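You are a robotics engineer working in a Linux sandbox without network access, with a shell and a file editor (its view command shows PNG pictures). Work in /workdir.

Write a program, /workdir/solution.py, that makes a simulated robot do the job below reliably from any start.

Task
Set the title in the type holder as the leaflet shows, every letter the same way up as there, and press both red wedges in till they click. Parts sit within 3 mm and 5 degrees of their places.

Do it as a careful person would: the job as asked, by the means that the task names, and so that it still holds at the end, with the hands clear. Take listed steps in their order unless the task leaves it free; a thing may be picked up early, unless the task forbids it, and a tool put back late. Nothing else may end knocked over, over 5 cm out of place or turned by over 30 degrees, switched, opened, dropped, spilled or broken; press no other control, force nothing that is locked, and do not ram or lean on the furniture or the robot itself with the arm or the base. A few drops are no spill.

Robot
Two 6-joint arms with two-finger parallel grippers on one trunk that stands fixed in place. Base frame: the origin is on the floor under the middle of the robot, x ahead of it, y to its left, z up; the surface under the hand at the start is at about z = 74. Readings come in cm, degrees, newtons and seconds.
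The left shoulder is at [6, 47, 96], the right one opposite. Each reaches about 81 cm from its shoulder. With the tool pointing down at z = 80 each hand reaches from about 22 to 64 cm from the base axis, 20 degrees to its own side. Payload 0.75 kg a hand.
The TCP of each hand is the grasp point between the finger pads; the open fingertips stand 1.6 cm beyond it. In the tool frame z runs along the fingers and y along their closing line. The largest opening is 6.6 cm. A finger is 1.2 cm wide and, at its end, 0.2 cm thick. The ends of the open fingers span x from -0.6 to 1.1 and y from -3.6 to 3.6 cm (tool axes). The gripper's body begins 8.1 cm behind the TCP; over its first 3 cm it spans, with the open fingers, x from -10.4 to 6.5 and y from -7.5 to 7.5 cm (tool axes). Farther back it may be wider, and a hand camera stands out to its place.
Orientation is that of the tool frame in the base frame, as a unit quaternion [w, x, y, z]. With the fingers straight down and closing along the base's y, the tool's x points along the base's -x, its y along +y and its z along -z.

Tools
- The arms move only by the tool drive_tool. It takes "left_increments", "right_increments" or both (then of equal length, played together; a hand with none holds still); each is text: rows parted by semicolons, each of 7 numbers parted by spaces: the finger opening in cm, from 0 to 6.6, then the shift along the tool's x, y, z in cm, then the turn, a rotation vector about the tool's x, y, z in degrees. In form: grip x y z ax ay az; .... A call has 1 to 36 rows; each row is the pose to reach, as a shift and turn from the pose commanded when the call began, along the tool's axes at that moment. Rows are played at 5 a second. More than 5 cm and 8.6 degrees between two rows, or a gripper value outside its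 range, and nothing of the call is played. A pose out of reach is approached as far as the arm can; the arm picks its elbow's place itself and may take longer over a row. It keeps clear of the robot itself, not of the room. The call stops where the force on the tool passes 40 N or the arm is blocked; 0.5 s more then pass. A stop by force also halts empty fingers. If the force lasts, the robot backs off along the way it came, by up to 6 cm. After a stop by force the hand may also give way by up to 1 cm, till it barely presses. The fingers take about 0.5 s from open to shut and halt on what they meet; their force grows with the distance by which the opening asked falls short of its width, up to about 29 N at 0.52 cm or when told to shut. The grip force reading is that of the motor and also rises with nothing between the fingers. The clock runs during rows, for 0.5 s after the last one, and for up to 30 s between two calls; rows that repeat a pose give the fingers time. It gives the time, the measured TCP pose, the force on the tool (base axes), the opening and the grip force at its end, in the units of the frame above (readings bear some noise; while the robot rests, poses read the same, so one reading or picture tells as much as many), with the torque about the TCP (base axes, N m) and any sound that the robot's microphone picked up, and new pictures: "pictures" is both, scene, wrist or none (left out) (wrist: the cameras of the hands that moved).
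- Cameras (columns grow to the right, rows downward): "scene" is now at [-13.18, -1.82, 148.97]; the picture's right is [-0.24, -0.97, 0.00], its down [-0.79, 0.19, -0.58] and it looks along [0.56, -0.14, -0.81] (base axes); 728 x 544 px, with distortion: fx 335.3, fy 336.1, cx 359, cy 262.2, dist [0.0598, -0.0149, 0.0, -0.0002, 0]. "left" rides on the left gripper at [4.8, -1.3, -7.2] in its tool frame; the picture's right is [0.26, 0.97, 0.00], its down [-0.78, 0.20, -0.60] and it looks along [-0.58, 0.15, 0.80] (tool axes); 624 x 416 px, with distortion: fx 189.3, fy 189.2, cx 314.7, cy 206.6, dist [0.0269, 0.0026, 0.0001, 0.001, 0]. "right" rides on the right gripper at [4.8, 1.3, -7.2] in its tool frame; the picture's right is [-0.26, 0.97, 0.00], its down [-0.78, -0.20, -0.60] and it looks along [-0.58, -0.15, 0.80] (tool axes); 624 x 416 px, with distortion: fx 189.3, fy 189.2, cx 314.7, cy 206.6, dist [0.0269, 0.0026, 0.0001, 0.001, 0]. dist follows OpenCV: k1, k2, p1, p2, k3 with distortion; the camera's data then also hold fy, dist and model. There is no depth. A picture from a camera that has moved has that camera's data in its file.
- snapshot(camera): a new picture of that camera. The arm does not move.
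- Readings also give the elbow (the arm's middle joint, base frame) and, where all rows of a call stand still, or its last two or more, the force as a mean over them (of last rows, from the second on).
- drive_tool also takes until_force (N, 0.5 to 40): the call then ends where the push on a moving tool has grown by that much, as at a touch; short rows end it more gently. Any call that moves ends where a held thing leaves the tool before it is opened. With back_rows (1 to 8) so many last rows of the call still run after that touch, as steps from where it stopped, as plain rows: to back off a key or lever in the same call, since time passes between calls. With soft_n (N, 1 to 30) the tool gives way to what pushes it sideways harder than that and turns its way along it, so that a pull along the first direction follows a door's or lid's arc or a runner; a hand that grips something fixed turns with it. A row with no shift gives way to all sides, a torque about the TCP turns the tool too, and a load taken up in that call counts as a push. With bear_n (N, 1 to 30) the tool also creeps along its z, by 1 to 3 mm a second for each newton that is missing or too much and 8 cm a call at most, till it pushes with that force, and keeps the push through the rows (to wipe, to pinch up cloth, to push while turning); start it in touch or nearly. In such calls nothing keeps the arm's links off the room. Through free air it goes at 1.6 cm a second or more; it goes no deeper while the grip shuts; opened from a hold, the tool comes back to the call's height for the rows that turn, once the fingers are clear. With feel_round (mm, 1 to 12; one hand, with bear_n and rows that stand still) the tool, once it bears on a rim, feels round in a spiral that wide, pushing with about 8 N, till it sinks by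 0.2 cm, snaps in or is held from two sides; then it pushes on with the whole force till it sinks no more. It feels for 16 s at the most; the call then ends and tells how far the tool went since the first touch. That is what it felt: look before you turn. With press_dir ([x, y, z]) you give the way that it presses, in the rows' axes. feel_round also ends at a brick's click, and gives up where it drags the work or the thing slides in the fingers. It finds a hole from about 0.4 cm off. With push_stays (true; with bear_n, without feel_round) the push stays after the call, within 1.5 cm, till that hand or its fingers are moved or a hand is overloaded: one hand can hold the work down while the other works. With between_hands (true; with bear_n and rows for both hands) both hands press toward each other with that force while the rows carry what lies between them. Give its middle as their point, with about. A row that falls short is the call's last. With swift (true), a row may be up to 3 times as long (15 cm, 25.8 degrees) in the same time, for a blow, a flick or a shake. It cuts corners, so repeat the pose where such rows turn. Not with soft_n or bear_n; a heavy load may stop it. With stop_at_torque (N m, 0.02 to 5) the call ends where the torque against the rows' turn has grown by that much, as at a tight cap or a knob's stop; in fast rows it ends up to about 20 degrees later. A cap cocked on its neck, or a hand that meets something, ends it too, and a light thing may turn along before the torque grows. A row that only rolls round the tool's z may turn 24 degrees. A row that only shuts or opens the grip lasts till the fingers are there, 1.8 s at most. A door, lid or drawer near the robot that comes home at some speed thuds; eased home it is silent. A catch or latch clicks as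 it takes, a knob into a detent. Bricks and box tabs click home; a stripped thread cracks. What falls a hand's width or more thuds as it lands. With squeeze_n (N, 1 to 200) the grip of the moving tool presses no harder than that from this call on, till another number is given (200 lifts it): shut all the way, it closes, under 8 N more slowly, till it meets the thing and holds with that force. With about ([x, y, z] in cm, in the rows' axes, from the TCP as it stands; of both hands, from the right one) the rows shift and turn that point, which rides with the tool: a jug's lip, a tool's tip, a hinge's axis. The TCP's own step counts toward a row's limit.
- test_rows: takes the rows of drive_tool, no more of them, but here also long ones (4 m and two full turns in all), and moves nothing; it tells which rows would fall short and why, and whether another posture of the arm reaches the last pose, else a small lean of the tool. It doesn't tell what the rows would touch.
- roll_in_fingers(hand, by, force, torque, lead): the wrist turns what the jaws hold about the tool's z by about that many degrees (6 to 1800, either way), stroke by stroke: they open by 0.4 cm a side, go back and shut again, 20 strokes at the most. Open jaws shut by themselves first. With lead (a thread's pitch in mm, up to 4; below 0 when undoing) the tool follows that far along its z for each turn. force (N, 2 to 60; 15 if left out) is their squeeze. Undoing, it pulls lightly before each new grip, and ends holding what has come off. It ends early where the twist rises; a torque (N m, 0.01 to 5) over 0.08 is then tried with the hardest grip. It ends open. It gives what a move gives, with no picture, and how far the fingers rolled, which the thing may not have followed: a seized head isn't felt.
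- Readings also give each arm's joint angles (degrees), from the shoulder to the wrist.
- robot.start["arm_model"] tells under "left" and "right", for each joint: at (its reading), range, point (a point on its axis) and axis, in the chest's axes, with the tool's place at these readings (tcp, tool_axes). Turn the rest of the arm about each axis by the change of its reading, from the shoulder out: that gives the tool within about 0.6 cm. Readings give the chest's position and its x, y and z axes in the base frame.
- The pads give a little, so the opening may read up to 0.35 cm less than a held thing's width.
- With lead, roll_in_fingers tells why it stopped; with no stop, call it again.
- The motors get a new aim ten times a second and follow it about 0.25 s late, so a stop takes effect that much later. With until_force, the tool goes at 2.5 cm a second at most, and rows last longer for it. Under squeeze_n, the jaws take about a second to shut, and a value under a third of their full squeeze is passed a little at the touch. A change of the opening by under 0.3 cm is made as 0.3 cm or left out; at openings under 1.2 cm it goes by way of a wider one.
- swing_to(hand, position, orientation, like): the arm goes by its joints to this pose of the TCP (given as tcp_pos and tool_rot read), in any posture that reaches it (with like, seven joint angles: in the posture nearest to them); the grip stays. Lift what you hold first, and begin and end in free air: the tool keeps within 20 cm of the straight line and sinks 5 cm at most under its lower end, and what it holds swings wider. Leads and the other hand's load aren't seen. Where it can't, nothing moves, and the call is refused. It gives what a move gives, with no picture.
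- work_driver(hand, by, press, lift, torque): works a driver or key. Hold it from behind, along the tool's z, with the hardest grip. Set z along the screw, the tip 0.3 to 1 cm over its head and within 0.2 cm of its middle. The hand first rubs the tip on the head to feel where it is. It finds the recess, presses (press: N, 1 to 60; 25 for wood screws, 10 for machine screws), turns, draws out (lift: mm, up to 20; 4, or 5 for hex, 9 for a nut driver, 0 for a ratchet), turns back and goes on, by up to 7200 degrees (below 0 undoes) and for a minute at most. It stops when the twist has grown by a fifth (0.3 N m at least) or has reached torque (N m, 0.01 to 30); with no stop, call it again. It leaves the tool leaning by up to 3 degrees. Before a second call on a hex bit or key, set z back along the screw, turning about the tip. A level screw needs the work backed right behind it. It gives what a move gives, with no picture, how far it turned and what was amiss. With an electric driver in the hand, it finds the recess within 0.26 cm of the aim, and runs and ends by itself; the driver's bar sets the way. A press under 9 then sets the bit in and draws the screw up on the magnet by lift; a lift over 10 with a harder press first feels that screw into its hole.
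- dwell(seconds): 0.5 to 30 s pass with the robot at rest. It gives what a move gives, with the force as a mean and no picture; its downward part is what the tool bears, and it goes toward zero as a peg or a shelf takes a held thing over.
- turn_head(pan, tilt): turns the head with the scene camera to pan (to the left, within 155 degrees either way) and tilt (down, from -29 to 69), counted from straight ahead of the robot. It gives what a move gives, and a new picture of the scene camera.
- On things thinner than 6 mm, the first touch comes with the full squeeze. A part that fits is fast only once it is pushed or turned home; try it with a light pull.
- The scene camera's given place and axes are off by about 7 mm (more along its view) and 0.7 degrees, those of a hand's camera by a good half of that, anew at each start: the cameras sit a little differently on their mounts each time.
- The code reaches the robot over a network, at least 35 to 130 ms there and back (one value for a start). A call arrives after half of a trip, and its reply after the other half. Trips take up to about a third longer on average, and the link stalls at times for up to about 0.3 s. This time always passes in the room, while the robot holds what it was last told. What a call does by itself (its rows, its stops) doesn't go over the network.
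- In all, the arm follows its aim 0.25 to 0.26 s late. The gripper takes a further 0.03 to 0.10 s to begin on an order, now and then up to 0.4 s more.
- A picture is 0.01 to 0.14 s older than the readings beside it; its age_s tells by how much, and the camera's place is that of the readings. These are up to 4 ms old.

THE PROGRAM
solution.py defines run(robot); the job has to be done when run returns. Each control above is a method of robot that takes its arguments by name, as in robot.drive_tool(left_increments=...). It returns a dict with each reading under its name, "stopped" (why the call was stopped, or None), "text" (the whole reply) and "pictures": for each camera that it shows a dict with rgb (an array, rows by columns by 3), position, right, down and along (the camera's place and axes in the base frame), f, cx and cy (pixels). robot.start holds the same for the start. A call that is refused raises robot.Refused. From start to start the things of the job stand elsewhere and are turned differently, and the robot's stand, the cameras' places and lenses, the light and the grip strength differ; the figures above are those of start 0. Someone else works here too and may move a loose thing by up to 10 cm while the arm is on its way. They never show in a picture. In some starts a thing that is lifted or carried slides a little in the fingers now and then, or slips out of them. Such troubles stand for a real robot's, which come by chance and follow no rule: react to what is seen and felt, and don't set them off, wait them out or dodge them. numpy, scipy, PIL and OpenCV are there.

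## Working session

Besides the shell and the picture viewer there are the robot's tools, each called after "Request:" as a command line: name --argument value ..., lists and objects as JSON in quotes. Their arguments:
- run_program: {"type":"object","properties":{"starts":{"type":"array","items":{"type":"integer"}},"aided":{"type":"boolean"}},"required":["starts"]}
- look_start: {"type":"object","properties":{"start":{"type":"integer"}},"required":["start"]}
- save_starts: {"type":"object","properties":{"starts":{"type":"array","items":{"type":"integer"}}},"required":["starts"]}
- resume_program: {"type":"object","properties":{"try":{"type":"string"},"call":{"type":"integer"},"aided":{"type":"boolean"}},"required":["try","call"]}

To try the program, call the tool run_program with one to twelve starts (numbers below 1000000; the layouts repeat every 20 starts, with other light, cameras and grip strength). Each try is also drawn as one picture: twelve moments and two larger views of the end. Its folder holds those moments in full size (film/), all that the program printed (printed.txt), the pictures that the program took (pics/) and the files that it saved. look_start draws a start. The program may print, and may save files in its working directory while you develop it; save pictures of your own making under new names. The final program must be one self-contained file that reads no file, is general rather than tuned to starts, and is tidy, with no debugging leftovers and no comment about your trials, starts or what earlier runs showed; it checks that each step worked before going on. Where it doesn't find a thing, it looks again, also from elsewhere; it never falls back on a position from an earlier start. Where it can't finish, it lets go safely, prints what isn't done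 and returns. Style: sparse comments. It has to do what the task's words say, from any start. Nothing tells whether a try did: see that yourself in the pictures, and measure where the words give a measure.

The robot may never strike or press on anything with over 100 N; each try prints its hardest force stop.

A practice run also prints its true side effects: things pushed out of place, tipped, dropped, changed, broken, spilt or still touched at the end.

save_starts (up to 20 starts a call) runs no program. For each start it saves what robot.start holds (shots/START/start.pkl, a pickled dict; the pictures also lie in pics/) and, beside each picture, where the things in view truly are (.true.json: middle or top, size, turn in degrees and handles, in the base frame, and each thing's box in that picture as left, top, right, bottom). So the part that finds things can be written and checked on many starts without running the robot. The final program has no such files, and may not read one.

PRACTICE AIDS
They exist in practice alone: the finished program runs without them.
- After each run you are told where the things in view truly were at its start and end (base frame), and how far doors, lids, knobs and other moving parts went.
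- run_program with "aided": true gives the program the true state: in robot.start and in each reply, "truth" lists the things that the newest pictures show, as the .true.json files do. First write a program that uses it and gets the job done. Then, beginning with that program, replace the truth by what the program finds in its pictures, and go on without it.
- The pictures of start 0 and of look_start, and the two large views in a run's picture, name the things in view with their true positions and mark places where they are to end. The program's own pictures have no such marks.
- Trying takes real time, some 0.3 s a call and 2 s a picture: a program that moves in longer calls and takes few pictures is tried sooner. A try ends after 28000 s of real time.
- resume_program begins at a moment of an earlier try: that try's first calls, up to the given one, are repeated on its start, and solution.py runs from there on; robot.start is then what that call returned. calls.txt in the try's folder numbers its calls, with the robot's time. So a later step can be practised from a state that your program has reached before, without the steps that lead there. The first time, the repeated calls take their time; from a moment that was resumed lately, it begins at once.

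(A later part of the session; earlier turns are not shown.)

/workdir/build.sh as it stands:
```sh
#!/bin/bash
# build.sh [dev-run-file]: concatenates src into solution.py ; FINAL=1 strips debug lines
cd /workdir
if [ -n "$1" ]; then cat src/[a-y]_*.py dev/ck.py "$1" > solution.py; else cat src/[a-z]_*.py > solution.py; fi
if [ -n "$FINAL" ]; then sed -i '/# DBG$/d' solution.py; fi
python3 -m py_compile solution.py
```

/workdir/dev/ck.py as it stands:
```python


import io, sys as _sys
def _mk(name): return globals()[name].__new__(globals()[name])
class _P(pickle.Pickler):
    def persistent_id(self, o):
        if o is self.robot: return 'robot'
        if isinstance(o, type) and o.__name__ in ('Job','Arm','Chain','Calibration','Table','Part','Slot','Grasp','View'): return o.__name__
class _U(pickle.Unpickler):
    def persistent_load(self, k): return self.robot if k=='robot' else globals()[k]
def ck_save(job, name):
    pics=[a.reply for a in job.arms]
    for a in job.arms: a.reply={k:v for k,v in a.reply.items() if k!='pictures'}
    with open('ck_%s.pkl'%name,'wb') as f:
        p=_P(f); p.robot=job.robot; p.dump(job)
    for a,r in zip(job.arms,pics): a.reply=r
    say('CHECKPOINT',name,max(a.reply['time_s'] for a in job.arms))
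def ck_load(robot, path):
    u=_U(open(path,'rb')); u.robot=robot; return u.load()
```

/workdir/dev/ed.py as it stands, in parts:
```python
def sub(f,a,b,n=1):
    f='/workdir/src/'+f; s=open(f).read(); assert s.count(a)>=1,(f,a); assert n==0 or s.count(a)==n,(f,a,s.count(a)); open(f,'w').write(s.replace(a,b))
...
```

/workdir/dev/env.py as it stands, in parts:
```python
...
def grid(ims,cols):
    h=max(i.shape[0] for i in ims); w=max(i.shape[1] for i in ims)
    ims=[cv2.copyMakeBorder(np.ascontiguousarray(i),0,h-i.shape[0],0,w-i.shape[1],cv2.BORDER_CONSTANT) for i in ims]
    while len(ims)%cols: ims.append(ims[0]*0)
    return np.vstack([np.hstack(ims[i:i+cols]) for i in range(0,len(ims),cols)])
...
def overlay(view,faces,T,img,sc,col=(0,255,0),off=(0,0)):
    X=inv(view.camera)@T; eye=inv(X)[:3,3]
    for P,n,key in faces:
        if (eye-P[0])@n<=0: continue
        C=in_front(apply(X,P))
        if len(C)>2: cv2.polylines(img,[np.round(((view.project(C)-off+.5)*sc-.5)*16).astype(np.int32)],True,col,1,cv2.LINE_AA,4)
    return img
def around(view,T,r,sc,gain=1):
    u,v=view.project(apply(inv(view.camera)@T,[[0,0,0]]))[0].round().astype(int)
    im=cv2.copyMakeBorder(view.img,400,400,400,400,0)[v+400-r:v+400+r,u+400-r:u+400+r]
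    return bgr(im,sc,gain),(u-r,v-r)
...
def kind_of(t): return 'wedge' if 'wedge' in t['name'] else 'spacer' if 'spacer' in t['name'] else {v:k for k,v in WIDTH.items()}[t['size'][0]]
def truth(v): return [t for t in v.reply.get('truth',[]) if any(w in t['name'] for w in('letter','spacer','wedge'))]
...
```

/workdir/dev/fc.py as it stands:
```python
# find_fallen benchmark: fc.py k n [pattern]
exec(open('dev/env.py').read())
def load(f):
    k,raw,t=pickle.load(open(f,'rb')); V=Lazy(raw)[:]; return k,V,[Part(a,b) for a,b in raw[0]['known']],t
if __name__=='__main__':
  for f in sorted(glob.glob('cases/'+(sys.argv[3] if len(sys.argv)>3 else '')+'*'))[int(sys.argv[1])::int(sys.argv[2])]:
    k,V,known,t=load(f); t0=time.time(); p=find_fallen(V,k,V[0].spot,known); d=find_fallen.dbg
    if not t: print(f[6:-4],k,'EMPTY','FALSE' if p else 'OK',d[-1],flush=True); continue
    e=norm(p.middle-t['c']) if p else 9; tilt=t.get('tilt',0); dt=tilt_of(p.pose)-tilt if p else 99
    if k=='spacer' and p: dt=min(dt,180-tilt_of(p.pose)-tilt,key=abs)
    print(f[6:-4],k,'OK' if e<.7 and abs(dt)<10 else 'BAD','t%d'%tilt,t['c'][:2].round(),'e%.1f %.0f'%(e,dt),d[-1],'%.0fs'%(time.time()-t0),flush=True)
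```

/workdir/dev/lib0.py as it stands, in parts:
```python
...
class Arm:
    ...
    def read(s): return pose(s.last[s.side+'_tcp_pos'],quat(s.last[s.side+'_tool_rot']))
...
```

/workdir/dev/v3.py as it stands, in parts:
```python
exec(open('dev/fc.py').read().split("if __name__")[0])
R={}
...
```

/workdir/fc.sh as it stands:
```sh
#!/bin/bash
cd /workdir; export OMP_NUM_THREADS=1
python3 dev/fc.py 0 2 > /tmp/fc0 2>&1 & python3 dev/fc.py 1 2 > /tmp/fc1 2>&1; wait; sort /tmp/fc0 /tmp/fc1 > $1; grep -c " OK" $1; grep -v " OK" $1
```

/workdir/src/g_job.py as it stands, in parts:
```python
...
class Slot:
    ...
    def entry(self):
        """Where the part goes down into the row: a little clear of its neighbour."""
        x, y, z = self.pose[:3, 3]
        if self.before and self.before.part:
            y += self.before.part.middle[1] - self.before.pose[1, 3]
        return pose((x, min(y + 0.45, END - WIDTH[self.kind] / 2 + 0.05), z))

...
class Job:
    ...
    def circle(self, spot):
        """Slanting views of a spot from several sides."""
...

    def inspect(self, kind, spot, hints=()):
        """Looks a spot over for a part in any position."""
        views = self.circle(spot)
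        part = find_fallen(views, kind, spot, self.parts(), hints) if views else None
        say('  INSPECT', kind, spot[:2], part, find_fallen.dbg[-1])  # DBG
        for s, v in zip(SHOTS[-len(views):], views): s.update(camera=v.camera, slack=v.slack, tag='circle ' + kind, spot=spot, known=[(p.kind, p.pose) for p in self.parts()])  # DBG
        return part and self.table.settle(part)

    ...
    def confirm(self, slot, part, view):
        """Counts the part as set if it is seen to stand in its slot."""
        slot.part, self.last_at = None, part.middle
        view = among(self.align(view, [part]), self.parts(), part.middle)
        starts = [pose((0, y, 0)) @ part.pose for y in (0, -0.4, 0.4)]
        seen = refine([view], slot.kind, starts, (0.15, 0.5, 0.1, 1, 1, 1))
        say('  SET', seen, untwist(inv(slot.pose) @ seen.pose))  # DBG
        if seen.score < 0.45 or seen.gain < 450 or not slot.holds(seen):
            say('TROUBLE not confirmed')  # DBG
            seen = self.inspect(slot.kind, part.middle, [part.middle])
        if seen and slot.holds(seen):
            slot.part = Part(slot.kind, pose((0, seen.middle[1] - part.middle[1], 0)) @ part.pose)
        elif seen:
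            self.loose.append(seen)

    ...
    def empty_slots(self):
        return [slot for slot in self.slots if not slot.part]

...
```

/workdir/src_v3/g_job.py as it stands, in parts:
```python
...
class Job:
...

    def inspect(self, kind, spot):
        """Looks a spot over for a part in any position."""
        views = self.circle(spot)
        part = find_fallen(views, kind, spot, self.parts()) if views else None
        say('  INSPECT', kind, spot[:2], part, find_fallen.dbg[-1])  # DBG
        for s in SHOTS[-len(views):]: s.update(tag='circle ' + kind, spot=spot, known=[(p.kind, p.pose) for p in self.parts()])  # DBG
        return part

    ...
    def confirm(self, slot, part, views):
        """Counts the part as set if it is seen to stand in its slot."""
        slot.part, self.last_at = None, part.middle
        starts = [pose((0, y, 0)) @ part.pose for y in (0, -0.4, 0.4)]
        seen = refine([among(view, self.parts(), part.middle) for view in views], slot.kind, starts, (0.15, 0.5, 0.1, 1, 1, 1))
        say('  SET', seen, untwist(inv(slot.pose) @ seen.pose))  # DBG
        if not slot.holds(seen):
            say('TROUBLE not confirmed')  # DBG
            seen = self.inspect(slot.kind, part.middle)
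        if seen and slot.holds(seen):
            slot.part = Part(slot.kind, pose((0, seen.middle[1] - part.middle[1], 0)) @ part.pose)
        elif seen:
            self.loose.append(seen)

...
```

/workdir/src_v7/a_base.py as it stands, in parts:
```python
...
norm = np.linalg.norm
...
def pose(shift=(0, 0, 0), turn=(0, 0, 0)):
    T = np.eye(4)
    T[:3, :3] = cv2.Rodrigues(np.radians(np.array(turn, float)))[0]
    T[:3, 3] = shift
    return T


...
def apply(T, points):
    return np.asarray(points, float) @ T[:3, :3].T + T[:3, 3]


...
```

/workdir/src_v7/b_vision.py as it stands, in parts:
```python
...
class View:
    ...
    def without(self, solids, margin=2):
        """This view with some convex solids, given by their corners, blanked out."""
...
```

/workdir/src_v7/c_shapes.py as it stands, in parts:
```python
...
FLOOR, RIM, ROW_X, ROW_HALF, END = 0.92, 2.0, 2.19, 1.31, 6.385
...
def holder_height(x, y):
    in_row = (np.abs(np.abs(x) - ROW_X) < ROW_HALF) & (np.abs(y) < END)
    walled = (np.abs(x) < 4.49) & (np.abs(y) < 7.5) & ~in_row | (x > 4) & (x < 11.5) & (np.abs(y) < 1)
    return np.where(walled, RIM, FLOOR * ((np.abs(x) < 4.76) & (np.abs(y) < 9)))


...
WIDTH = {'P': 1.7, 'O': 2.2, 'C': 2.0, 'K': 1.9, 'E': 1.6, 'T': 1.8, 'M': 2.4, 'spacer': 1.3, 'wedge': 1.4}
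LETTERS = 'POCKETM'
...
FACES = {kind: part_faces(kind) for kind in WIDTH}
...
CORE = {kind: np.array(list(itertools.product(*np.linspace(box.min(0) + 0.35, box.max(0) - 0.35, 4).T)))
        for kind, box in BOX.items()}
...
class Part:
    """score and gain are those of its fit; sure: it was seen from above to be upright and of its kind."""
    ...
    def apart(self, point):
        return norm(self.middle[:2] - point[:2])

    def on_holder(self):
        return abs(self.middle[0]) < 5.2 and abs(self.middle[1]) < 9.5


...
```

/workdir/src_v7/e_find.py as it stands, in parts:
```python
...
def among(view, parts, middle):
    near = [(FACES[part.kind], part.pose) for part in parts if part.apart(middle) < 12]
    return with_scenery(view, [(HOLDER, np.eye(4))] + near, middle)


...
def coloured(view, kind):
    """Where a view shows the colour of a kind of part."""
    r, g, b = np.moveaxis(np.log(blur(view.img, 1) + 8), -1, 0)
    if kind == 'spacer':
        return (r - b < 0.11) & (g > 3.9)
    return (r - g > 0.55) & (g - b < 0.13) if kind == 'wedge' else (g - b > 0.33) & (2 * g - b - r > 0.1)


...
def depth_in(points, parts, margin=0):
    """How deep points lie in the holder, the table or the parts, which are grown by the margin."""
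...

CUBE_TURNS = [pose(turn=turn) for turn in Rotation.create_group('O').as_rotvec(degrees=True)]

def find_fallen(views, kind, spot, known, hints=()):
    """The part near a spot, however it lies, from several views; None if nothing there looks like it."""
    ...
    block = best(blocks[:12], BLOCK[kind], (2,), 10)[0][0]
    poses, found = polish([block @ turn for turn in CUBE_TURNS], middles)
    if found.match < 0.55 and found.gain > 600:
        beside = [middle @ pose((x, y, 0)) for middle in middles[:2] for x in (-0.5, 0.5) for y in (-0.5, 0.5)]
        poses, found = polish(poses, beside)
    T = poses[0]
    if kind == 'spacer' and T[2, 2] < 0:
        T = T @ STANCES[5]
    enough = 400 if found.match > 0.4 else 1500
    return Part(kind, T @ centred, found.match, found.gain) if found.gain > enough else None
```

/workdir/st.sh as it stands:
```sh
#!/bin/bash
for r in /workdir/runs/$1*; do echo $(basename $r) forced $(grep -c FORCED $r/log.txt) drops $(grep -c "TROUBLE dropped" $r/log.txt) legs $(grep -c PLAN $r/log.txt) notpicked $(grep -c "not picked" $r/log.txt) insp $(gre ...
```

```bash
cd /workdir; python3 - <<'EOF'
exec(open('/workdir/dev/ed.py').read())
sub('e_find.py', "(g - b > 0.33) & (2 * g - b - r > 0.1)", "(g - b > 0.25) & (2 * g - b - r > 0.13)")
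sub('g_job.py', """    def inspect(self, kind, spot, hints=()):
        \"\"\"Looks a spot over for a part in any position.\"\"\"
        views = self.circle(spot)
""", """    def inspect(self, kind, spot):
        \"\"\"Looks a spot over for a part in any position.\"\"\"
        views, places = self.circle(spot), (spot, self.empty_slots()[0].entry()[:3, 3])
        hints = [np.r_[p[:2], RIM] for p in places if holder_height(*p[:2]) > 0 and norm((p - spot)[:2]) < 4]
""")
sub('g_job.py', "self.inspect(slot.kind, part.middle, [part.middle])", "self.inspect(slot.kind, part.middle)")
s=open('dev/fc.py').read()
s=s.replace("p=find_fallen(V,k,V[0].spot,known);","p=find_fallen(V,k,V[0].spot,known,hints(k,V[0].spot,known));")
s=s.replace("if __name__","""def hints(k,spot,known):
    P=[p for p in known if p.on_holder() and p.upright and abs(abs(p.middle[0])-ROW_X)<.4]
    x=-ROW_X if sum(p.middle[0]>0 for p in P)>=7 else ROW_X
    y=max([-END]+[p.middle[1]+WIDTH[p.kind]/2 for p in P if p.middle[0]*x>0])
    e=np.array([x,min(y+WIDTH[k]/2+.45,END-WIDTH[k]/2+.05),0])
    return [np.r_[p[:2],RIM] for p in (spot,e) if holder_height(*p[:2])>0 and norm((p-spot)[:2])<4]
if __name__""")
open('dev/fc.py','w').write(s)
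EOF
grep -n "def holder_height" -A10 src/c_shapes.py
```

```text
55:def holder_height(x, y):
56-    in_row = (np.abs(np.abs(x) - ROW_X) < ROW_HALF) & (np.abs(y) < END)
57-    walled = (np.abs(x) < 4.49) & (np.abs(y) < 7.5) & ~in_row | (x > 4) & (x < 11.5) & (np.abs(y) < 1)
58-    return np.where(walled, RIM, FLOOR * ((np.abs(x) < 4.76) & (np.abs(y) < 9)))
59-
60-
61-# Convex pieces of a finger in tool axes, with y counted outward from the pad.
62-TIP = np.array([0.32, 0, 1.6])
63-FINGER = [np.array([(-0.17, 0.01, 1.6), (0.81, 0.01, 1.6), (-0.17, 0.19, 1.6), (0.81, 0.19, 1.6),
64-                    (-2.69, 0.72, -5.4), (-2.59, 0.72, -5.8), (-2.29, 0.72, -6.0), (-2.69, 1.5, -5.4),
65-                    (2.02, 1.86, -4.3), (2.02, 2.75, -4.3)]),
```

```bash
wc -l /tmp/fc0 /tmp/fc1; pgrep -af fc.py; cat /tmp/fc_base.log | cut -c1-110; tail -2 /tmp/fc0 /tmp/fc1 | cut -c1-120
```

```text
  209 /tmp/fc0
  208 /tmp/fc1
  417 total
402
018_start19_02 spacer EMPTY FALSE [0.69 1.13 0.69 1.12]
018_start2_00 wedge BAD t93 [  0. -31.] e0.8 5 [0.41 0.58 0.42 0.57] 10s
022_start83_05 C BAD t143 [2. 2.] e0.2 -54 [0.84 6.3  0.83 6.29] 11s
022_start87_01 C BAD t129 [2. 1.] e0.3 14 [0.83 4.12 0.83 4.09] 8s
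022_start87_11 wedge BAD t93 [14.  8.] e2.0 11 [0.7  0.56 0.67 0.54] 4s
024_start89_03 E EMPTY FALSE [0.61 1.62 0.6  1.53]
024_start89_04 E EMPTY FALSE [0.59 3.7  0.58 3.68]
024_start89_05 E EMPTY FALSE [0.74 2.14 0.67 1.95]
027_start203_19 spacer EMPTY FALSE [0.47 4.39 0.55 4.28]
028_start233_01 K EMPTY FALSE [0.68 1.79 0.68 1.75]
028_start233_04 E BAD t130 [2. 2.] e0.3 -82 [0.49 3.41 0.49 3.35] 20s
029_start231_07 spacer BAD t180 [-11.   0.] e0.2 -13 [0.43 1.45 0.45 1.44] 21s
029_start250_00 O BAD t0 [ 2. -3.] e9.0 99 0.023987526 0s
029_start250_01 O BAD t0 [ 2. -3.] e9.0 99 0.07024423 0s
029_start258_02 spacer BAD t90 [-2.  5.] e9.0 99 [0.34 0.43 0.35 0.37] 20s

real	34m46.968s
user	67m51.889s
sys	0m7.231stail: option used in invalid context -- 2
```

```bash
cd /workdir; export OMP_NUM_THREADS=1; python3 dev/fc.py 0 1 029_start25[08] | cut -c1-110; (time ./fc.sh /tmp/fc_new.txt) > /tmp/fc_new.log 2>&1 &
sleep 1; echo started
```

```text
029_start250_00 O OK t0 [ 2. -3.] e0.2 2 [0.81 6.29 0.8  6.27] 22s
029_start250_01 O OK t0 [ 2. -3.] e0.2 2 [0.8  5.37 0.8  5.29] 23s
029_start258_00 T OK t90 [-11.  -7.] e0.1 1 [0.79 3.57 0.74 3.09] 9s
029_start258_01 E OK t90 [-2. -0.] e0.1 -2 [0.66 4.56 0.64 4.49] 22s
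029_start258_02 spacer OK t90 [-2.  5.] e0.1 -2 [0.38 2.59 0.32 2.15] 36s
029_start258_03 spacer EMPTY OK [ 0.25 -0.29  0.26 -0.31]
029_start258_04 spacer EMPTY OK [ 0.27 -0.19  0.28 -0.28]
started
```

```bash
for i in $(seq 57); do pgrep -f dev/fc.py >/dev/null || break; sleep 10; done; wc -l /tmp/fc0 /tmp/fc1 | tail -1
```

```text
  82 total
```

```bash
while pgrep -f "python3 dev/fc.py [01] 2$" >/dev/null; do sleep 10; done; sleep 2; cut -c1-110 /tmp/fc_new.log
```

```text
(no output)
```

```bash
pgrep -af fc.py; wc -l /tmp/fc0 /tmp/fc1; cat /tmp/fc_new.log
```

```text
  41 /tmp/fc0
  42 /tmp/fc1
  83 total
```

```bash
while kill -0 12079 2>/dev/null || kill -0 12080 2>/dev/null; do sleep 10; done; sleep 3; cut -c1-110 /tmp/fc_new.log
```

```text
Still running in the background as job /tmp/bash_jobs.1000/ebdc6e0c4fd3 (pid 12259).
```

```bash
cut -c1-110 /tmp/fc_new.log
```

```text
404
018_start19_02 spacer EMPTY FALSE [0.69 1.13 0.69 1.12]
018_start2_00 wedge BAD t93 [  0. -31.] e0.8 5 [0.41 0.58 0.42 0.57] 10s
022_start83_05 C BAD t143 [2. 2.] e0.2 -54 [0.84 6.3  0.83 6.29] 24s
022_start87_11 wedge BAD t93 [14.  8.] e2.0 11 [0.7  0.56 0.67 0.54] 6s
024_start89_03 E EMPTY FALSE [0.61 1.62 0.6  1.53]
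024_start89_04 E EMPTY FALSE [0.59 3.7  0.58 3.68]
024_start89_05 E EMPTY FALSE [0.74 2.09 0.68 2.  ]
024_start89_08 wedge EMPTY FALSE [0.6  1.93 0.6  1.89]
027_start203_19 spacer EMPTY FALSE [0.47 4.39 0.55 4.28]
028_start221_07 T BAD t71 [2. 4.] e0.2 102 [0.43 2.25 0.43 1.8 ] 33s
028_start233_01 K EMPTY FALSE [0.68 1.77 0.68 1.76]
028_start233_04 E BAD t130 [2. 2.] e0.3 -82 [0.49 3.37 0.49 3.34] 33s
029_start231_07 spacer BAD t180 [-11.   0.] e0.2 -13 [0.43 1.45 0.45 1.44] 24s

real	52m14.413s
user	99m7.146s
sys	0m7.932s
```

```bash
cd /workdir; export OMP_NUM_THREADS=1; cat > dev/v4.py <<'EOF'
exec(open('dev/fc.py').read().split("if __name__")[0])
ims=[]
for f in sys.argv[1:]:
    k,V,known,t=load('cases/'+f+'.pkl'); H=hints(k,V[0].spot,known); p=find_fallen(V,k,V[0].spot,known,H)
    print(f,k,t.get('c'),t.get('tilt'),V[0].spot,H,p,[q for q in known if q.apart(p.middle)<4]); print(find_fallen.dbg[2:])
    print([(x['name'][:9],np.round(np.array(x['centre'])-[50.5,-4,74],1).tolist()) for x in truth(V[0]) if kind_of(x)==k])
    for v in V:
        im,off=around(v,pose(p.middle),45,2.4,1.3); ims.append(overlay(v,FACES[k],p.pose,np.ascontiguousarray(im),2.4,off=off))
cv2.imwrite('v/a.png',grid(ims,4))
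EOF
python3 dev/v4.py 024_start89_08 028_start221_07
```

```text
024_start89_08 wedge None None [2.18 5.61 7.33] [array([2.18, 5.61, 2.  ]), array([2.19, 5.73, 2.  ])] wedge(2.0 5.7 -0.77 0 up[-0.44 -0.16  0.88] q0.60/1926) [E(2.2 2.4 0.92 0 q0.00/0), T(2.2 4.0 0.92 0 q0.00/0)]
[array([0.36, 2.21, 0.37, 2.29], dtype=float32), array([0.39, 1.36, 0.38, 1.11], dtype=float32), array([0.44, 2.13, 0.62, 2.45], dtype=float32), array([0.64, 2.75, 0.63, 2.63], dtype=float32), array([0.61, 2.77, 0.63, 2.63], dtype=float32), array([0.6 , 1.93, 0.6 , 1.89], dtype=float32)]
[('locking w', [9.8, 12.3, 0.7]), ('locking w', [11.5, -18.9, 2.4])]
028_start221_07 T [2.3 4.3 2.4] 71 [2.4  4.64 1.8 ] [array([2.4 , 4.64, 2.  ]), array([2.19, 4.41, 2.  ])] T(2.2 4.4 0.92 -13 up[-0.11 -0.03 -0.99] q0.43/2247) [K(2.2 0.6 0.92 0 q0.00/0), E(2.2 2.3 0.92 0 q0.00/0)]
[array([0.6 , 4.46, 0.53, 4.46], dtype=float32), array([0.5 , 3.3 , 0.54, 3.19], dtype=float32), array([0.53, 3.06, 0.53, 3.  ], dtype=float32), array([0.58, 3.27, 0.57, 3.05], dtype=float32), array([0.56, 3.17, 0.58, 3.14], dtype=float32), array([0.43, 2.23, 0.4 , 2.18], dtype=float32), array([0.57, 3.24, 0.49, 3.04], dtype=float32), array([0.57, 3.22, 0.46, 2.91], dtype=float32), array([0.56, 3.2 , 0.46, 3.01], dtype=float32), array([0.43, 2.25, 0.43, 1.8 ], dtype=float32)]
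[('brass let', [2.3, 4.3, 2.4])]
```

View /workdir/v/a.png

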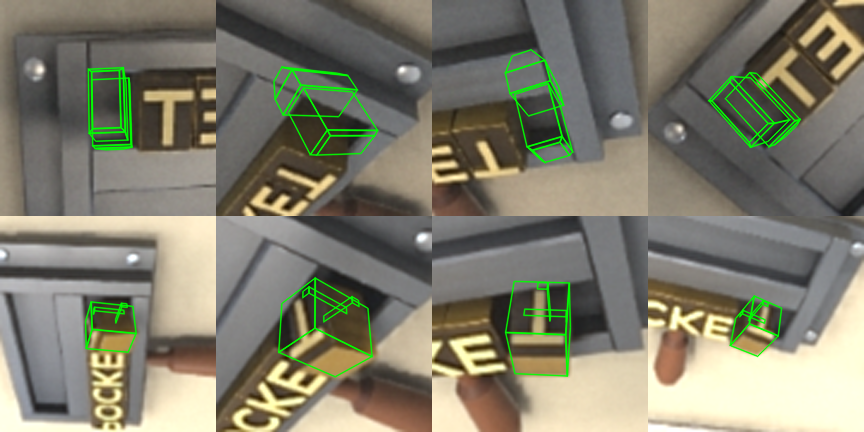

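```bash
cd /workdir; export OMP_NUM_THREADS=1; cat > dev/fd.py <<'EOF'
exec(open('dev/fc.py').read().split("if __name__")[0])
out={}
for f in sorted(glob.glob('cases/*'))[int(sys.argv[1])::2]:
    k,V,known,t=load(f); H=hints(k,V[0].spot,known)
    if t and not H and hash(f)%4: continue
    p=find_fallen(V,k,V[0].spot,known,H)
    out[f]=p and (p.pose,p.score,p.gain)
    pickle.dump(out,open('/tmp/fd%s.pkl'%sys.argv[1],'wb'))
EOF
python3 dev/fd.py 0 & python3 dev/fd.py 1; wait; echo done
```

```text
Still running in the background as job /tmp/bash_jobs.1000/0688957ac664 (pid 13251).
```

```bash
cd /workdir; export OMP_NUM_THREADS=1; cat > dev/fe.py <<'EOF'
exec(open('dev/fc.py').read().split("if __name__")[0])
R={**pickle.load(open('/tmp/fd0.pkl','rb')),**pickle.load(open('/tmp/fd1.pkl','rb'))}
rows=[]
for f,r in sorted(R.items()):
    if not r: continue
    k,V,known,t=load(f); p=Part(k,r[0],r[1],r[2])
    tint=[]
    for v in V:
        v=among(v,known,np.r_[V[0].spot[:2],2])
        m=v.without([p.corners]).free<v.free
        if m.sum(): tint.append(coloured(v,k)[m].mean())
    sunk=np.mean(depth_in(apply(p.pose,CORE[k]),known)>0)
    rows.append((k if k not in LETTERS else 'L',bool(t),np.mean(tint),sunk,r[1],r[2],f[6:-4]))
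for k in ('L','wedge','spacer'):
    T=[r for r in rows if r[0]==k and r[1]]
    print(k,len(T),'tint',np.sort([r[2] for r in T])[:5].round(2),'sunk',np.sort([r[3] for r in T])[-5:].round(2),'gain',np.sort([r[5] for r in T])[:4].round())
    for r in rows:
        if r[0]==k and not r[1]: print('   empty',r[6],'tint %.2f sunk %.2f match %.2f gain %d'%r[2:6])
print(len(R), sum(1 for f,r in R.items() if not r))
EOF
python3 dev/fe.py; grep -n "^CORE" -A3 src/c_shapes.py; grep -n "def without" -A12 src/b_vision.py
```

```text
L 135 tint [0.25 0.27 0.28 0.29 0.29] sunk [0.   0.   0.   0.   0.02] gain [1006. 1247. 1301. 1741.]
   empty 024_start89_03 tint 0.65 sunk 0.00 match 0.61 gain 1618
   empty 024_start89_04 tint 0.52 sunk 0.00 match 0.59 gain 3700
   empty 024_start89_05 tint 0.64 sunk 0.00 match 0.74 gain 2094
   empty 028_start233_01 tint 0.68 sunk 0.00 match 0.68 gain 1773
wedge 34 tint [0.39 0.39 0.41 0.41 0.42] sunk [0.03 0.06 0.06 0.06 0.06] gain [ 578. 1588. 1619. 2155.]
   empty 024_start89_08 tint 0.00 sunk 0.38 match 0.60 gain 1926
spacer 36 tint [0.27 0.29 0.29 0.37 0.39] sunk [0. 0. 0. 0. 0.] gain [ 531.  750.  794. 1110.]
   empty 018_start19_02 tint 0.56 sunk 0.06 match 0.69 gain 1125
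   empty 027_start203_19 tint 0.71 sunk 0.00 match 0.47 gain 4388
229 17
138:CORE = {kind: np.array(list(itertools.product(*np.linspace(box.min(0) + 0.35, box.max(0) - 0.35, 4).T)))
139-        for kind, box in BOX.items()}
140-BLOCK = {kind: walls(box[:4], box[4:], 'side') + [face(box[4:], UP, 'top'), face(box[:4], -UP, 'base')]
141-         for kind, box in BOX.items()}
35:    def without(self, solids, margin=2):
36-        """This view with some convex solids, given by their corners, blanked out."""
37-        view = copy.copy(self)
38-        view.free = self.free.copy()
39-        for corners in solids:
40-            polygon = [np.round(self.outline(inv(self.camera), corners)).astype(np.int32)]
41-            cv2.fillPoly(view.free, polygon, 0)
42-            cv2.polylines(view.free, polygon, True, 0, 2 * margin + 1)
43-        return view
44-
45-    def rectify(self, plane, half, step):
46-        """The plane z = 0 of a frame seen from above (rows along x), and where it is visible."""
47-        x, y = np.meshgrid(*(np.arange(-round(h / step), round(h / step) + 1) * step for h in half), indexing='ij')
```

```bash
cd /workdir; export OMP_NUM_THREADS=1; python3 - <<'EOF'
exec(open('/workdir/dev/ed.py').read())
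sub('e_find.py', """    enough = 400 if found.match > 0.4 else 1500
    return Part(kind, T @ centred, found.match, found.gain) if found.gain > enough else None
""", """    part = Part(kind, T @ centred, found.match, found.gain)
    return part if plausible(part, views) else None
""")
sub('e_find.py', """CUBE_TURNS = [""", """def plausible(part, views):
    \"\"\"Tells a real part from a fit to a shadow: it shows its own colour and is not sunk in what it lies on.\"\"\"
    tinted = np.concatenate([coloured(view, part.kind)[view.without([part.corners]).free < view.free] for view in views])
    sunk = np.mean(depth_in(apply(part.pose, CORE[part.kind]), []) > 0)
    return part.gain > (400 if part.score > 0.4 else 1500) and tinted.sum() > 0.12 * len(tinted) and sunk < 0.3


CUBE_TURNS = [""")
sub('e_find.py', """    tinted = np.concatenate([coloured(view, part.kind)[view.without([part.corners]).free < view.free] for view in views])
""", """    tinted = np.hstack([coloured(view, part.kind)[view.without([part.corners]).free < view.free] for view in views])
""")
EOF
awk 'length>120 && !/# DBG$/' src/*.py | wc -l; python3 dev/fc.py 0 1 024_start89_08 | cut -c1-100 & python3 dev/fc.py 0 1 029_start258_02 | cut -c1-100; wait; python3 dev/fc.py 0 1 029_start250_00 | cut -c1-100
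./drops.sh 0 0.3 0.3 2 wedge=1.6,spacer=1.8
```

```text
0
024_start89_08 wedge EMPTY OK [0.6  1.93 0.6  1.89]
029_start258_02 spacer OK t90 [-2.  5.] e0.1 -2 [0.38 2.59 0.32 2.15] 29s
029_start250_00 O OK t0 [ 2. -3.] e0.2 2 [0.81 6.29 0.8  6.27] 18s
```

Request:
run_program --starts '[250,258,261,264,267,272]' --aided true

```text
start 250: the program ran to its end; ended at 2316 s after 811 calls; force stops 0; side effects: none; picture: runs/030_start250/film.png
truly, at the start (base frame, cm): brass letter middle [41.6, -27.6, 76.0], turned -94.0 degrees; brass letter middle [43.6, 19.7, 76.0], turned -77.0 degrees; brass letter middle [52.7, -22.4, 76.0], turned -6.0 degrees; brass letter middle [49.8, 14.6, 76.0], turned -86.0 degrees; brass letter middle [39.2, 13.0, 76.0], turned -81.0 degrees; brass letter middle [47.3, -22.0, 76.0], turned -91.0 degrees; type spacer middle [44.5, 13.8, 75.7], turned -167.0 degrees; brass letter middle [42.1, -21.7, 76.0], turned -92.0 degrees; brass letter middle [48.9, 20.5, 76.0], turned -81.0 degrees; brass letter middle [52.3, -28.4, 76.0], turned -89.0 degrees; brass letter middle [46.9, -28.0, 76.0], turned -2.0 degrees; type spacer middle [38.3, 18.9, 75.7], turned -81.0 degrees; locking wedge middle [54.2, 21.3, 76.4], turned -85.0 degrees; locking wedge middle [57.6, -28.8, 76.4], turned -94.0 degrees; type galley middle [49.8, -25.2, 74.4], turned -94.0 degrees; type galley middle [46.7, 17.1, 74.4], turned -81.0 degrees
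truly, at the end (base frame, cm): brass letter middle [52.7, -9.5, 76.1], turned -90.0 degrees; brass letter middle [48.3, -1.6, 76.1], turned -90.0 degrees; brass letter middle [52.7, -5.5, 76.1], turned -90.0 degrees; brass letter middle [52.7, -3.5, 76.1], turned -90.0 degrees; brass letter middle [48.3, -5.9, 76.1], turned -90.0 degrees; brass letter middle [52.7, 0.0, 76.1], turned -89.0 degrees; type spacer middle [48.3, 0.1, 75.9], turned 89.0 degrees; brass letter middle [48.3, -7.9, 76.1], turned -90.0 degrees; brass letter middle [52.7, -1.8, 76.1], turned -90.0 degrees; brass letter middle [48.3, -3.9, 76.1], turned -90.0 degrees; brass letter middle [52.7, -7.6, 76.1], turned -90.0 degrees; type spacer middle [48.3, -9.7, 75.8], turned -90.0 degrees; locking wedge middle [52.7, 1.7, 76.6], turned -90.0 degrees; locking wedge middle [48.3, 1.7, 76.6], turned -89.0 degrees; type galley middle [46.7, 17.1, 74.4], turned -81.0 degrees; type galley middle [49.8, -25.2, 74.4], turned -94.0 degrees
The title is set and both wedges have clicked.

start 258: the program ran to its end; ended at 1569 s after 616 calls; force stops 0; side effects: none; picture: runs/030_start258/film.png
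truly, at the start (base frame, cm): brass letter middle [41.0, -29.2, 76.0], turned -85.0 degrees; brass letter middle [46.8, 20.0, 76.0], turned -82.0 degrees; brass letter middle [51.1, -22.3, 76.0], turned 3.0 degrees; brass letter middle [52.6, 14.4, 76.0], turned -91.0 degrees; brass letter middle [41.9, 13.7, 76.0], turned -86.0 degrees; brass letter middle [45.7, -22.7, 76.0], turned -82.0 degrees; type spacer middle [47.2, 14.0, 75.7], turned -172.0 degrees; brass letter middle [40.5, -23.2, 76.0], turned -83.0 degrees; brass letter middle [52.2, 20.4, 76.0], turned -86.0 degrees; brass letter middle [51.6, -28.3, 76.0], turned -80.0 degrees; brass letter middle [46.3, -28.7, 76.0], turned 7.0 degrees; type spacer middle [41.5, 19.7, 75.7], turned -86.0 degrees; locking wedge middle [57.5, 20.7, 76.4], turned -90.0 degrees; locking wedge middle [56.9, -27.8, 76.4], turned -85.0 degrees; type galley middle [49.7, 17.2, 74.4], turned -86.0 degrees; type galley middle [48.7, -25.5, 74.4], turned -85.0 degrees
truly, at the end (base frame, cm): brass letter middle [52.7, -9.5, 76.1], turned -90.0 degrees; brass letter middle [48.3, -1.6, 76.1], turned -90.0 degrees; brass letter middle [52.7, -5.5, 76.1], turned -90.0 degrees; brass letter middle [52.7, -3.5, 76.1], turned -91.0 degrees; brass letter middle [52.7, -1.7, 76.1], turned -90.0 degrees; brass letter middle [52.7, 0.0, 76.1], turned -90.0 degrees; type spacer middle [48.3, -9.7, 75.8], turned -90.0 degrees; brass letter middle [48.3, -7.9, 76.1], turned -90.0 degrees; brass letter middle [48.3, -5.9, 76.1], turned -90.0 degrees; brass letter middle [48.3, -3.9, 76.1], turned -90.0 degrees; brass letter middle [52.7, -7.6, 76.1], turned -90.0 degrees; type spacer middle [48.3, 0.2, 75.8], turned 90.0 degrees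; locking wedge middle [52.7, 1.7, 76.6], turned -89.0 degrees; locking wedge middle [48.3, 1.7, 76.6], turned 90.0 degrees; type galley middle [48.7, -25.5, 74.4], turned -85.0 degrees; type galley middle [49.7, 17.2, 74.4], turned -86.0 degrees
The title is set and both wedges have clicked.

start 261: the program ran to its end; ended at 2031 s after 738 calls; force stops 0; side effects: none; picture: runs/030_start261/film.png
truly, at the start (base frame, cm): brass letter middle [44.7, -28.7, 76.0], turned -92.0 degrees; brass letter middle [36.2, 16.6, 76.0], turned -75.0 degrees; brass letter middle [55.6, -23.1, 76.0], turned -4.0 degrees; brass letter middle [42.7, 11.8, 76.0], turned -84.0 degrees; brass letter middle [32.2, 9.7, 76.0], turned -79.0 degrees; brass letter middle [50.2, -22.9, 76.0], turned -89.0 degrees; type spacer middle [37.4, 10.7, 75.7], turned -165.0 degrees; brass letter middle [44.9, -22.7, 76.0], turned -90.0 degrees; brass letter middle [41.5, 17.6, 76.0], turned -79.0 degrees; brass letter middle [55.4, -29.1, 76.0], turned -87.0 degrees; brass letter middle [50.0, -28.9, 76.0], turned 0.0 degrees; type spacer middle [31.0, 15.6, 75.7], turned -79.0 degrees; locking wedge middle [46.8, 18.7, 76.4], turned -83.0 degrees; locking wedge middle [60.7, -29.3, 76.4], turned -92.0 degrees; type galley middle [52.8, -26.0, 74.4], turned -92.0 degrees; type galley middle [39.5, 14.2, 74.4], turned -79.0 degrees
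truly, at the end (base frame, cm): brass letter middle [52.7, -9.5, 76.1], turned -90.0 degrees; brass letter middle [48.3, -1.6, 76.1], turned -90.0 degrees; brass letter middle [52.7, -5.5, 76.1], turned -90.0 degrees; brass letter middle [52.7, -3.5, 76.1], turned -90.0 degrees; brass letter middle [52.7, -1.8, 76.1], turned -90.0 degrees; brass letter middle [52.7, -0.1, 76.1], turned -90.0 degrees; type spacer middle [48.3, -9.7, 75.8], turned -90.0 degrees; brass letter middle [48.3, -7.9, 76.1], turned -90.0 degrees; brass letter middle [48.3, -5.9, 76.1], turned -90.0 degrees; brass letter middle [48.3, -3.9, 76.1], turned -90.0 degrees; brass letter middle [52.7, -7.6, 76.1], turned -90.0 degrees; type spacer middle [48.3, 0.2, 75.8], turned 89.0 degrees; locking wedge middle [52.7, 1.7, 76.6], turned -90.0 degrees; locking wedge middle [48.3, 1.7, 76.6], turned -91.0 degrees; type galley middle [39.5, 14.2, 74.4], turned -79.0 degrees; guide block middle [53.0, -40.2, 78.3], turned 0.0 degrees
The title is set and both wedges have clicked.

start 264: the program ran to its end; ended at 2761 s after 954 calls; force stops 0; side effects: none; picture: runs/030_start264/film.png
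truly, at the start (base frame, cm): brass letter middle [32.8, -21.0, 76.0], turned -118.0 degrees; brass letter middle [50.6, 18.2, 76.0], turned -78.0 degrees; brass letter middle [45.0, -20.7, 76.0], turned -30.0 degrees; brass letter middle [56.7, 13.0, 76.0], turned -87.0 degrees; brass letter middle [46.1, 11.6, 76.0], turned -82.0 degrees; brass letter middle [40.2, -18.2, 76.0], turned -115.0 degrees; type spacer middle [51.4, 12.3, 75.7], turned -168.0 degrees; brass letter middle [35.6, -15.7, 76.0], turned -116.0 degrees; brass letter middle [55.9, 19.0, 76.0], turned -82.0 degrees; brass letter middle [42.2, -26.0, 76.0], turned -113.0 degrees; brass letter middle [37.4, -23.5, 76.0], turned -26.0 degrees; type spacer middle [45.3, 17.5, 75.7], turned -82.0 degrees; locking wedge middle [61.2, 19.7, 76.4], turned -86.0 degrees; locking wedge middle [46.9, -28.5, 76.4], turned -118.0 degrees; type galley middle [41.2, -22.1, 74.4], turned -118.0 degrees; guide block middle [53.0, -40.2, 78.3], turned 0.0 degrees
truly, at the end (base frame, cm): brass letter middle [52.7, -9.5, 76.1], turned -90.0 degrees; brass letter middle [52.7, -7.6, 76.1], turned -90.0 degrees; brass letter middle [52.7, -5.5, 76.1], turned -90.0 degrees; brass letter middle [52.7, -3.5, 76.1], turned -90.0 degrees; brass letter middle [52.7, -1.8, 76.1], turned -91.0 degrees; brass letter middle [52.7, -0.1, 76.1], turned -91.0 degrees; type spacer middle [48.3, -9.7, 75.9], turned -90.0 degrees; brass letter middle [48.3, -3.9, 76.1], turned -90.0 degrees; brass letter middle [48.3, -5.9, 76.1], turned -90.0 degrees; brass letter middle [48.3, -7.9, 76.1], turned -90.0 degrees; brass letter middle [48.3, -1.6, 76.1], turned -90.0 degrees; type spacer middle [48.3, 0.3, 75.8], turned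 -90.0 degrees; locking wedge middle [48.3, 1.7, 76.6], turned -90.0 degrees; locking wedge middle [52.7, 1.7, 76.6], turned -90.0 degrees; type galley middle [41.2, -22.1, 74.4], turned -118.0 degrees; guide block middle [53.0, -40.2, 78.3], turned 0.0 degrees
The title is set and both wedges have clicked.

start 267: the program ran to its end; ended at 1001 s after 442 calls; force stops 0; side effects: none; picture: runs/030_start267/film.png
truly, at the start (base frame, cm): brass letter middle [36.2, -25.3, 76.0], turned -81.0 degrees; brass letter middle [43.5, 19.4, 76.0], turned -85.0 degrees; brass letter middle [45.8, -17.7, 76.0], turned 7.0 degrees; brass letter middle [49.0, 13.5, 76.0], turned -94.0 degrees; brass letter middle [38.3, 13.3, 76.0], turned -89.0 degrees; brass letter middle [40.5, -18.5, 76.0], turned -78.0 degrees; type spacer middle [43.6, 13.4, 75.7], turned -175.0 degrees; brass letter middle [35.2, -19.3, 76.0], turned -79.0 degrees; brass letter middle [48.9, 19.5, 76.0], turned -89.0 degrees; brass letter middle [46.8, -23.6, 76.0], turned -76.0 degrees; brass letter middle [41.4, -24.4, 76.0], turned 11.0 degrees; type spacer middle [38.2, 19.3, 75.7], turned -89.0 degrees; locking wedge middle [54.2, 19.6, 76.4], turned -93.0 degrees; locking wedge middle [52.0, -22.7, 76.4], turned -81.0 degrees; type galley middle [46.2, 16.5, 74.4], turned -89.0 degrees; type galley middle [43.6, -21.0, 74.4], turned -81.0 degrees
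truly, at the end (base frame, cm): brass letter middle [52.7, -9.5, 76.1], turned -90.0 degrees; brass letter middle [48.3, -1.6, 76.1], turned -90.0 degrees; brass letter middle [52.7, -5.5, 76.1], turned -90.0 degrees; brass letter middle [52.7, -3.5, 76.1], turned -90.0 degrees; brass letter middle [52.7, -1.8, 76.1], turned -90.0 degrees; brass letter middle [52.7, -0.1, 76.1], turned -90.0 degrees; type spacer middle [48.3, 0.2, 75.8], turned -90.0 degrees; brass letter middle [48.3, -7.9, 76.1], turned -90.0 degrees; brass letter middle [48.3, -5.9, 76.1], turned -90.0 degrees; brass letter middle [48.3, -3.9, 76.1], turned -90.0 degrees; brass letter middle [52.7, -7.6, 76.1], turned -90.0 degrees; type spacer middle [48.3, -9.7, 75.8], turned -90.0 degrees; locking wedge middle [52.7, 1.7, 76.6], turned -90.0 degrees; locking wedge middle [48.3, 1.7, 76.6], turned 90.0 degrees; type galley middle [46.2, 16.5, 74.4], turned -89.0 degrees; type galley middle [43.6, -21.0, 74.4], turned -81.0 degrees
The title is set and both wedges have clicked.

start 272: the program ran to its end; ended at 1536 s after 595 calls; force stops 0; side effects: none; picture: runs/030_start272/film.png
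truly, at the start (base frame, cm): brass letter middle [31.1, -19.8, 76.0], turned -124.0 degrees; brass letter middle [40.9, 17.2, 76.0], turned -54.0 degrees; brass letter middle [43.3, -20.8, 76.0], turned -36.0 degrees; brass letter middle [48.6, 14.9, 76.0], turned -63.0 degrees; brass letter middle [39.5, 9.3, 76.0], turned -58.0 degrees; brass letter middle [38.8, -17.8, 76.0], turned -121.0 degrees; type spacer middle [44.0, 12.0, 75.7], turned -144.0 degrees; brass letter middle [34.5, -14.8, 76.0], turned -122.0 degrees; brass letter middle [45.5, 20.0, 76.0], turned -58.0 degrees; brass letter middle [39.9, -25.8, 76.0], turned -119.0 degrees; brass letter middle [35.5, -22.8, 76.0], turned -32.0 degrees; type spacer middle [36.4, 14.4, 75.7], turned -58.0 degrees; locking wedge middle [50.0, 22.8, 76.4], turned -62.0 degrees; locking wedge middle [44.3, -28.8, 76.4], turned -124.0 degrees; type galley middle [44.8, 16.0, 74.4], turned -58.0 degrees; type galley middle [39.4, -21.8, 74.4], turned -124.0 degrees
truly, at the end (base frame, cm): brass letter middle [52.7, -9.5, 76.1], turned -90.0 degrees; brass letter middle [48.3, -1.6, 76.1], turned -90.0 degrees; brass letter middle [52.7, -5.5, 76.1], turned -90.0 degrees; brass letter middle [52.7, -3.5, 76.1], turned -90.0 degrees; brass letter middle [48.3, -5.9, 76.1], turned -90.0 degrees; brass letter middle [52.7, -0.1, 76.1], turned -90.0 degrees; type spacer middle [48.3, -9.7, 75.8], turned -90.0 degrees; brass letter middle [48.3, -3.9, 76.1], turned -90.0 degrees; brass letter middle [52.7, -1.8, 76.1], turned -90.0 degrees; brass letter middle [48.3, -7.9, 76.1], turned -90.0 degrees; brass letter middle [52.7, -7.6, 76.1], turned -90.0 degrees; type spacer middle [48.3, 0.2, 75.8], turned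 90.0 degrees; locking wedge middle [48.3, 1.7, 76.6], turned -90.0 degrees; locking wedge middle [52.7, 1.7, 76.6], turned -90.0 degrees; type galley middle [39.4, -21.8, 74.4], turned -124.0 degrees; type galley middle [44.8, 16.0, 74.4], turned -58.0 degrees
The title is set and both wedges have clicked.
```

```bash
cd /workdir; ./st.sh 030; cp -r src src_v8; FINAL=1 ./build.sh; cp solution.py sol_final1.py; wc -l solution.py; awk 'length>120' solution.py | wc -l; echo "--- leftovers:"; grep -nE "DBG|say\(|pickle|open\(|import os|traceback|SHOTS|\.dbg|truth|\.tag" solution.py; echo "--- comments:"; grep -nE "#" solution.py | cut -c1-150; sed -n 1,22p solution.py; python3 -m pyflakes solution.py 2>&1 | head
```

```text
030_start250 forced 7 drops 7 legs 41 notpicked 1 insp 16 none 0 rough 4 drags 0 unconf 0 stops 0
030_start258 forced 5 drops 5 legs 32 notpicked 1 insp 8 none 0 rough 2 drags 0 unconf 0 stops 0
030_start261 forced 6 drops 6 legs 38 notpicked 1 insp 14 none 1 rough 3 drags 0 unconf 0 stops 0
030_start264 forced 10 drops 12 legs 50 notpicked 0 insp 20 none 0 rough 3 drags 0 unconf 0 stops 0
030_start267 forced 3 drops 3 legs 23 notpicked 1 insp 3 none 0 rough 1 drags 0 unconf 0 stops 0
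030_start272 forced 3 drops 3 legs 30 notpicked 0 insp 8 none 0 rough 2 drags 0 unconf 0 stops 0
1898 solution.py
0
--- leftovers:
--- comments:
19:# ---------------------------------------------------------------- geometry
99:        self.limits[2, 0] = 19  # the elbow is never stretched
157:# ---------------------------------------------------------------- pictures
347:# info: inverse covariance of the pose; match: correlation of the edges; gain: how much of the pictures is explained
363:            # Each view's own shift is solved for and taken out of the equations.
398:# ---------------------------------------------------------------- shapes
421:# The holder's frame lies on the table under its middle; x points to the handle, y to the wedges.
458:# Convex pieces of a finger in tool axes, with y counted outward from the pad.
467:# Outermost points of the gripper's body and of the housing on its back.
476:# A part's frame lies under its middle and has the holder's axes when the part is set the right way up.
540:# The ways a part can rest: upright, on one of its four sides, on its head.
568:# ---------------------------------------------------------------- arms
627:    STIFFNESS = np.array([2, 4.3, 4, 0.96, 1.1, 0.25])  # N m a degree
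637:        # Per joint: reading - command = lag . (1, lever, -direction of travel)
874:# ---------------------------------------------------------------- finding things
1178:# ---------------------------------------------------------------- planning
1180:# As on the leaflet: each row from right to left, the row by the handle first.
1364:# ---------------------------------------------------------------- the job
1390:    # ------------------------------------------------------------ getting ready
1445:    # ------------------------------------------------------------ looking
1564:    # ------------------------------------------------------------ moving about
1605:    # ------------------------------------------------------------ handling
1820:    # ------------------------------------------------------------ the whole
"""Sets the cover title in the type holder and locks both rows with the red wedges.

Units are cm and degrees. Poses are 4 x 4 matrices, twists are (shift, rotation vector).
"""
import collections
import copy
import itertools

import cv2
import numpy as np
from scipy import ndimage
from scipy.spatial.transform import Rotation

inv = np.linalg.inv
norm = np.linalg.norm
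UP = np.array([0.0, 0.0, 1.0])


# ---------------------------------------------------------------- geometry

def pose(shift=(0, 0, 0), turn=(0, 0, 0)):
    T = np.eye(4)
python3.13: No module named pyflakes
```

```bash
cd /workdir; tail -32 solution.py; python3 - <<'EOF'
import ast,builtins,re
src=open('/workdir/solution.py').read(); t=ast.parse(src)
defs=set(); 
for n in ast.walk(t):
    if isinstance(n,(ast.FunctionDef,ast.ClassDef)): defs.add(n.name)
    if isinstance(n,ast.Name) and isinstance(n.ctx,ast.Store): defs.add(n.id)
    if isinstance(n,ast.arg): defs.add(n.arg)
    if isinstance(n,ast.alias): defs.add((n.asname or n.name).split('.')[0])
    if isinstance(n,ast.ExceptHandler) and n.name: defs.add(n.name)
used={n.id for n in ast.walk(t) if isinstance(n,ast.Name) and isinstance(n.ctx,ast.Load)}
attrs={n.attr for n in ast.walk(t) if isinstance(n,ast.Attribute) and isinstance(n.ctx,ast.Load)}
print('undefined',used-defs-set(dir(builtins)))
print('unused',sorted(d for d in defs-used-attrs if not d.startswith('_')))
print('attrs never read',{n.attr for n in ast.walk(t) if isinstance(n,ast.Attribute) and isinstance(n.ctx,ast.Store)}-attrs)
print('triple blank',len(re.findall(r'\n\n\n\n',src)))
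EOF
```

```text
                best, steps, self.failed, self.visited = len(self.empty_slots()), 0, [], []
            steps += 1
            if steps > 50:
                raise Trouble('too many tries have failed')
            try:
                self.step()
            except Dropped:
                fallen = self.held()
                self.last_at, self.grasp, self.active.load = fallen.middle, None, None
                self.disturbed |= fallen.on_holder()
            except Stopped as stop:
                self.failed.append(stop.goal)

    def give_up(self):
        """Puts down what is held and takes the hand away."""
        for step in (lambda: self.grasp and self.set_aside(), self.park):
            try:
                step()
            except (Trouble, self.robot.Refused) as trouble:
                print('While letting go:', trouble)


def run(robot):
    job = Job(robot)
    try:
        job.prepare()
        job.work()
        job.park()
        print('The title is set and both wedges have clicked.')
    except Exception as trouble:
        job.give_up()
        print('Stopped: %s. Not set: %s.' % (trouble, ', '.join(slot.kind for slot in job.empty_slots()) or 'nothing'))
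undefined set()
unused ['run']
attrs never read set()
triple blank 0
```

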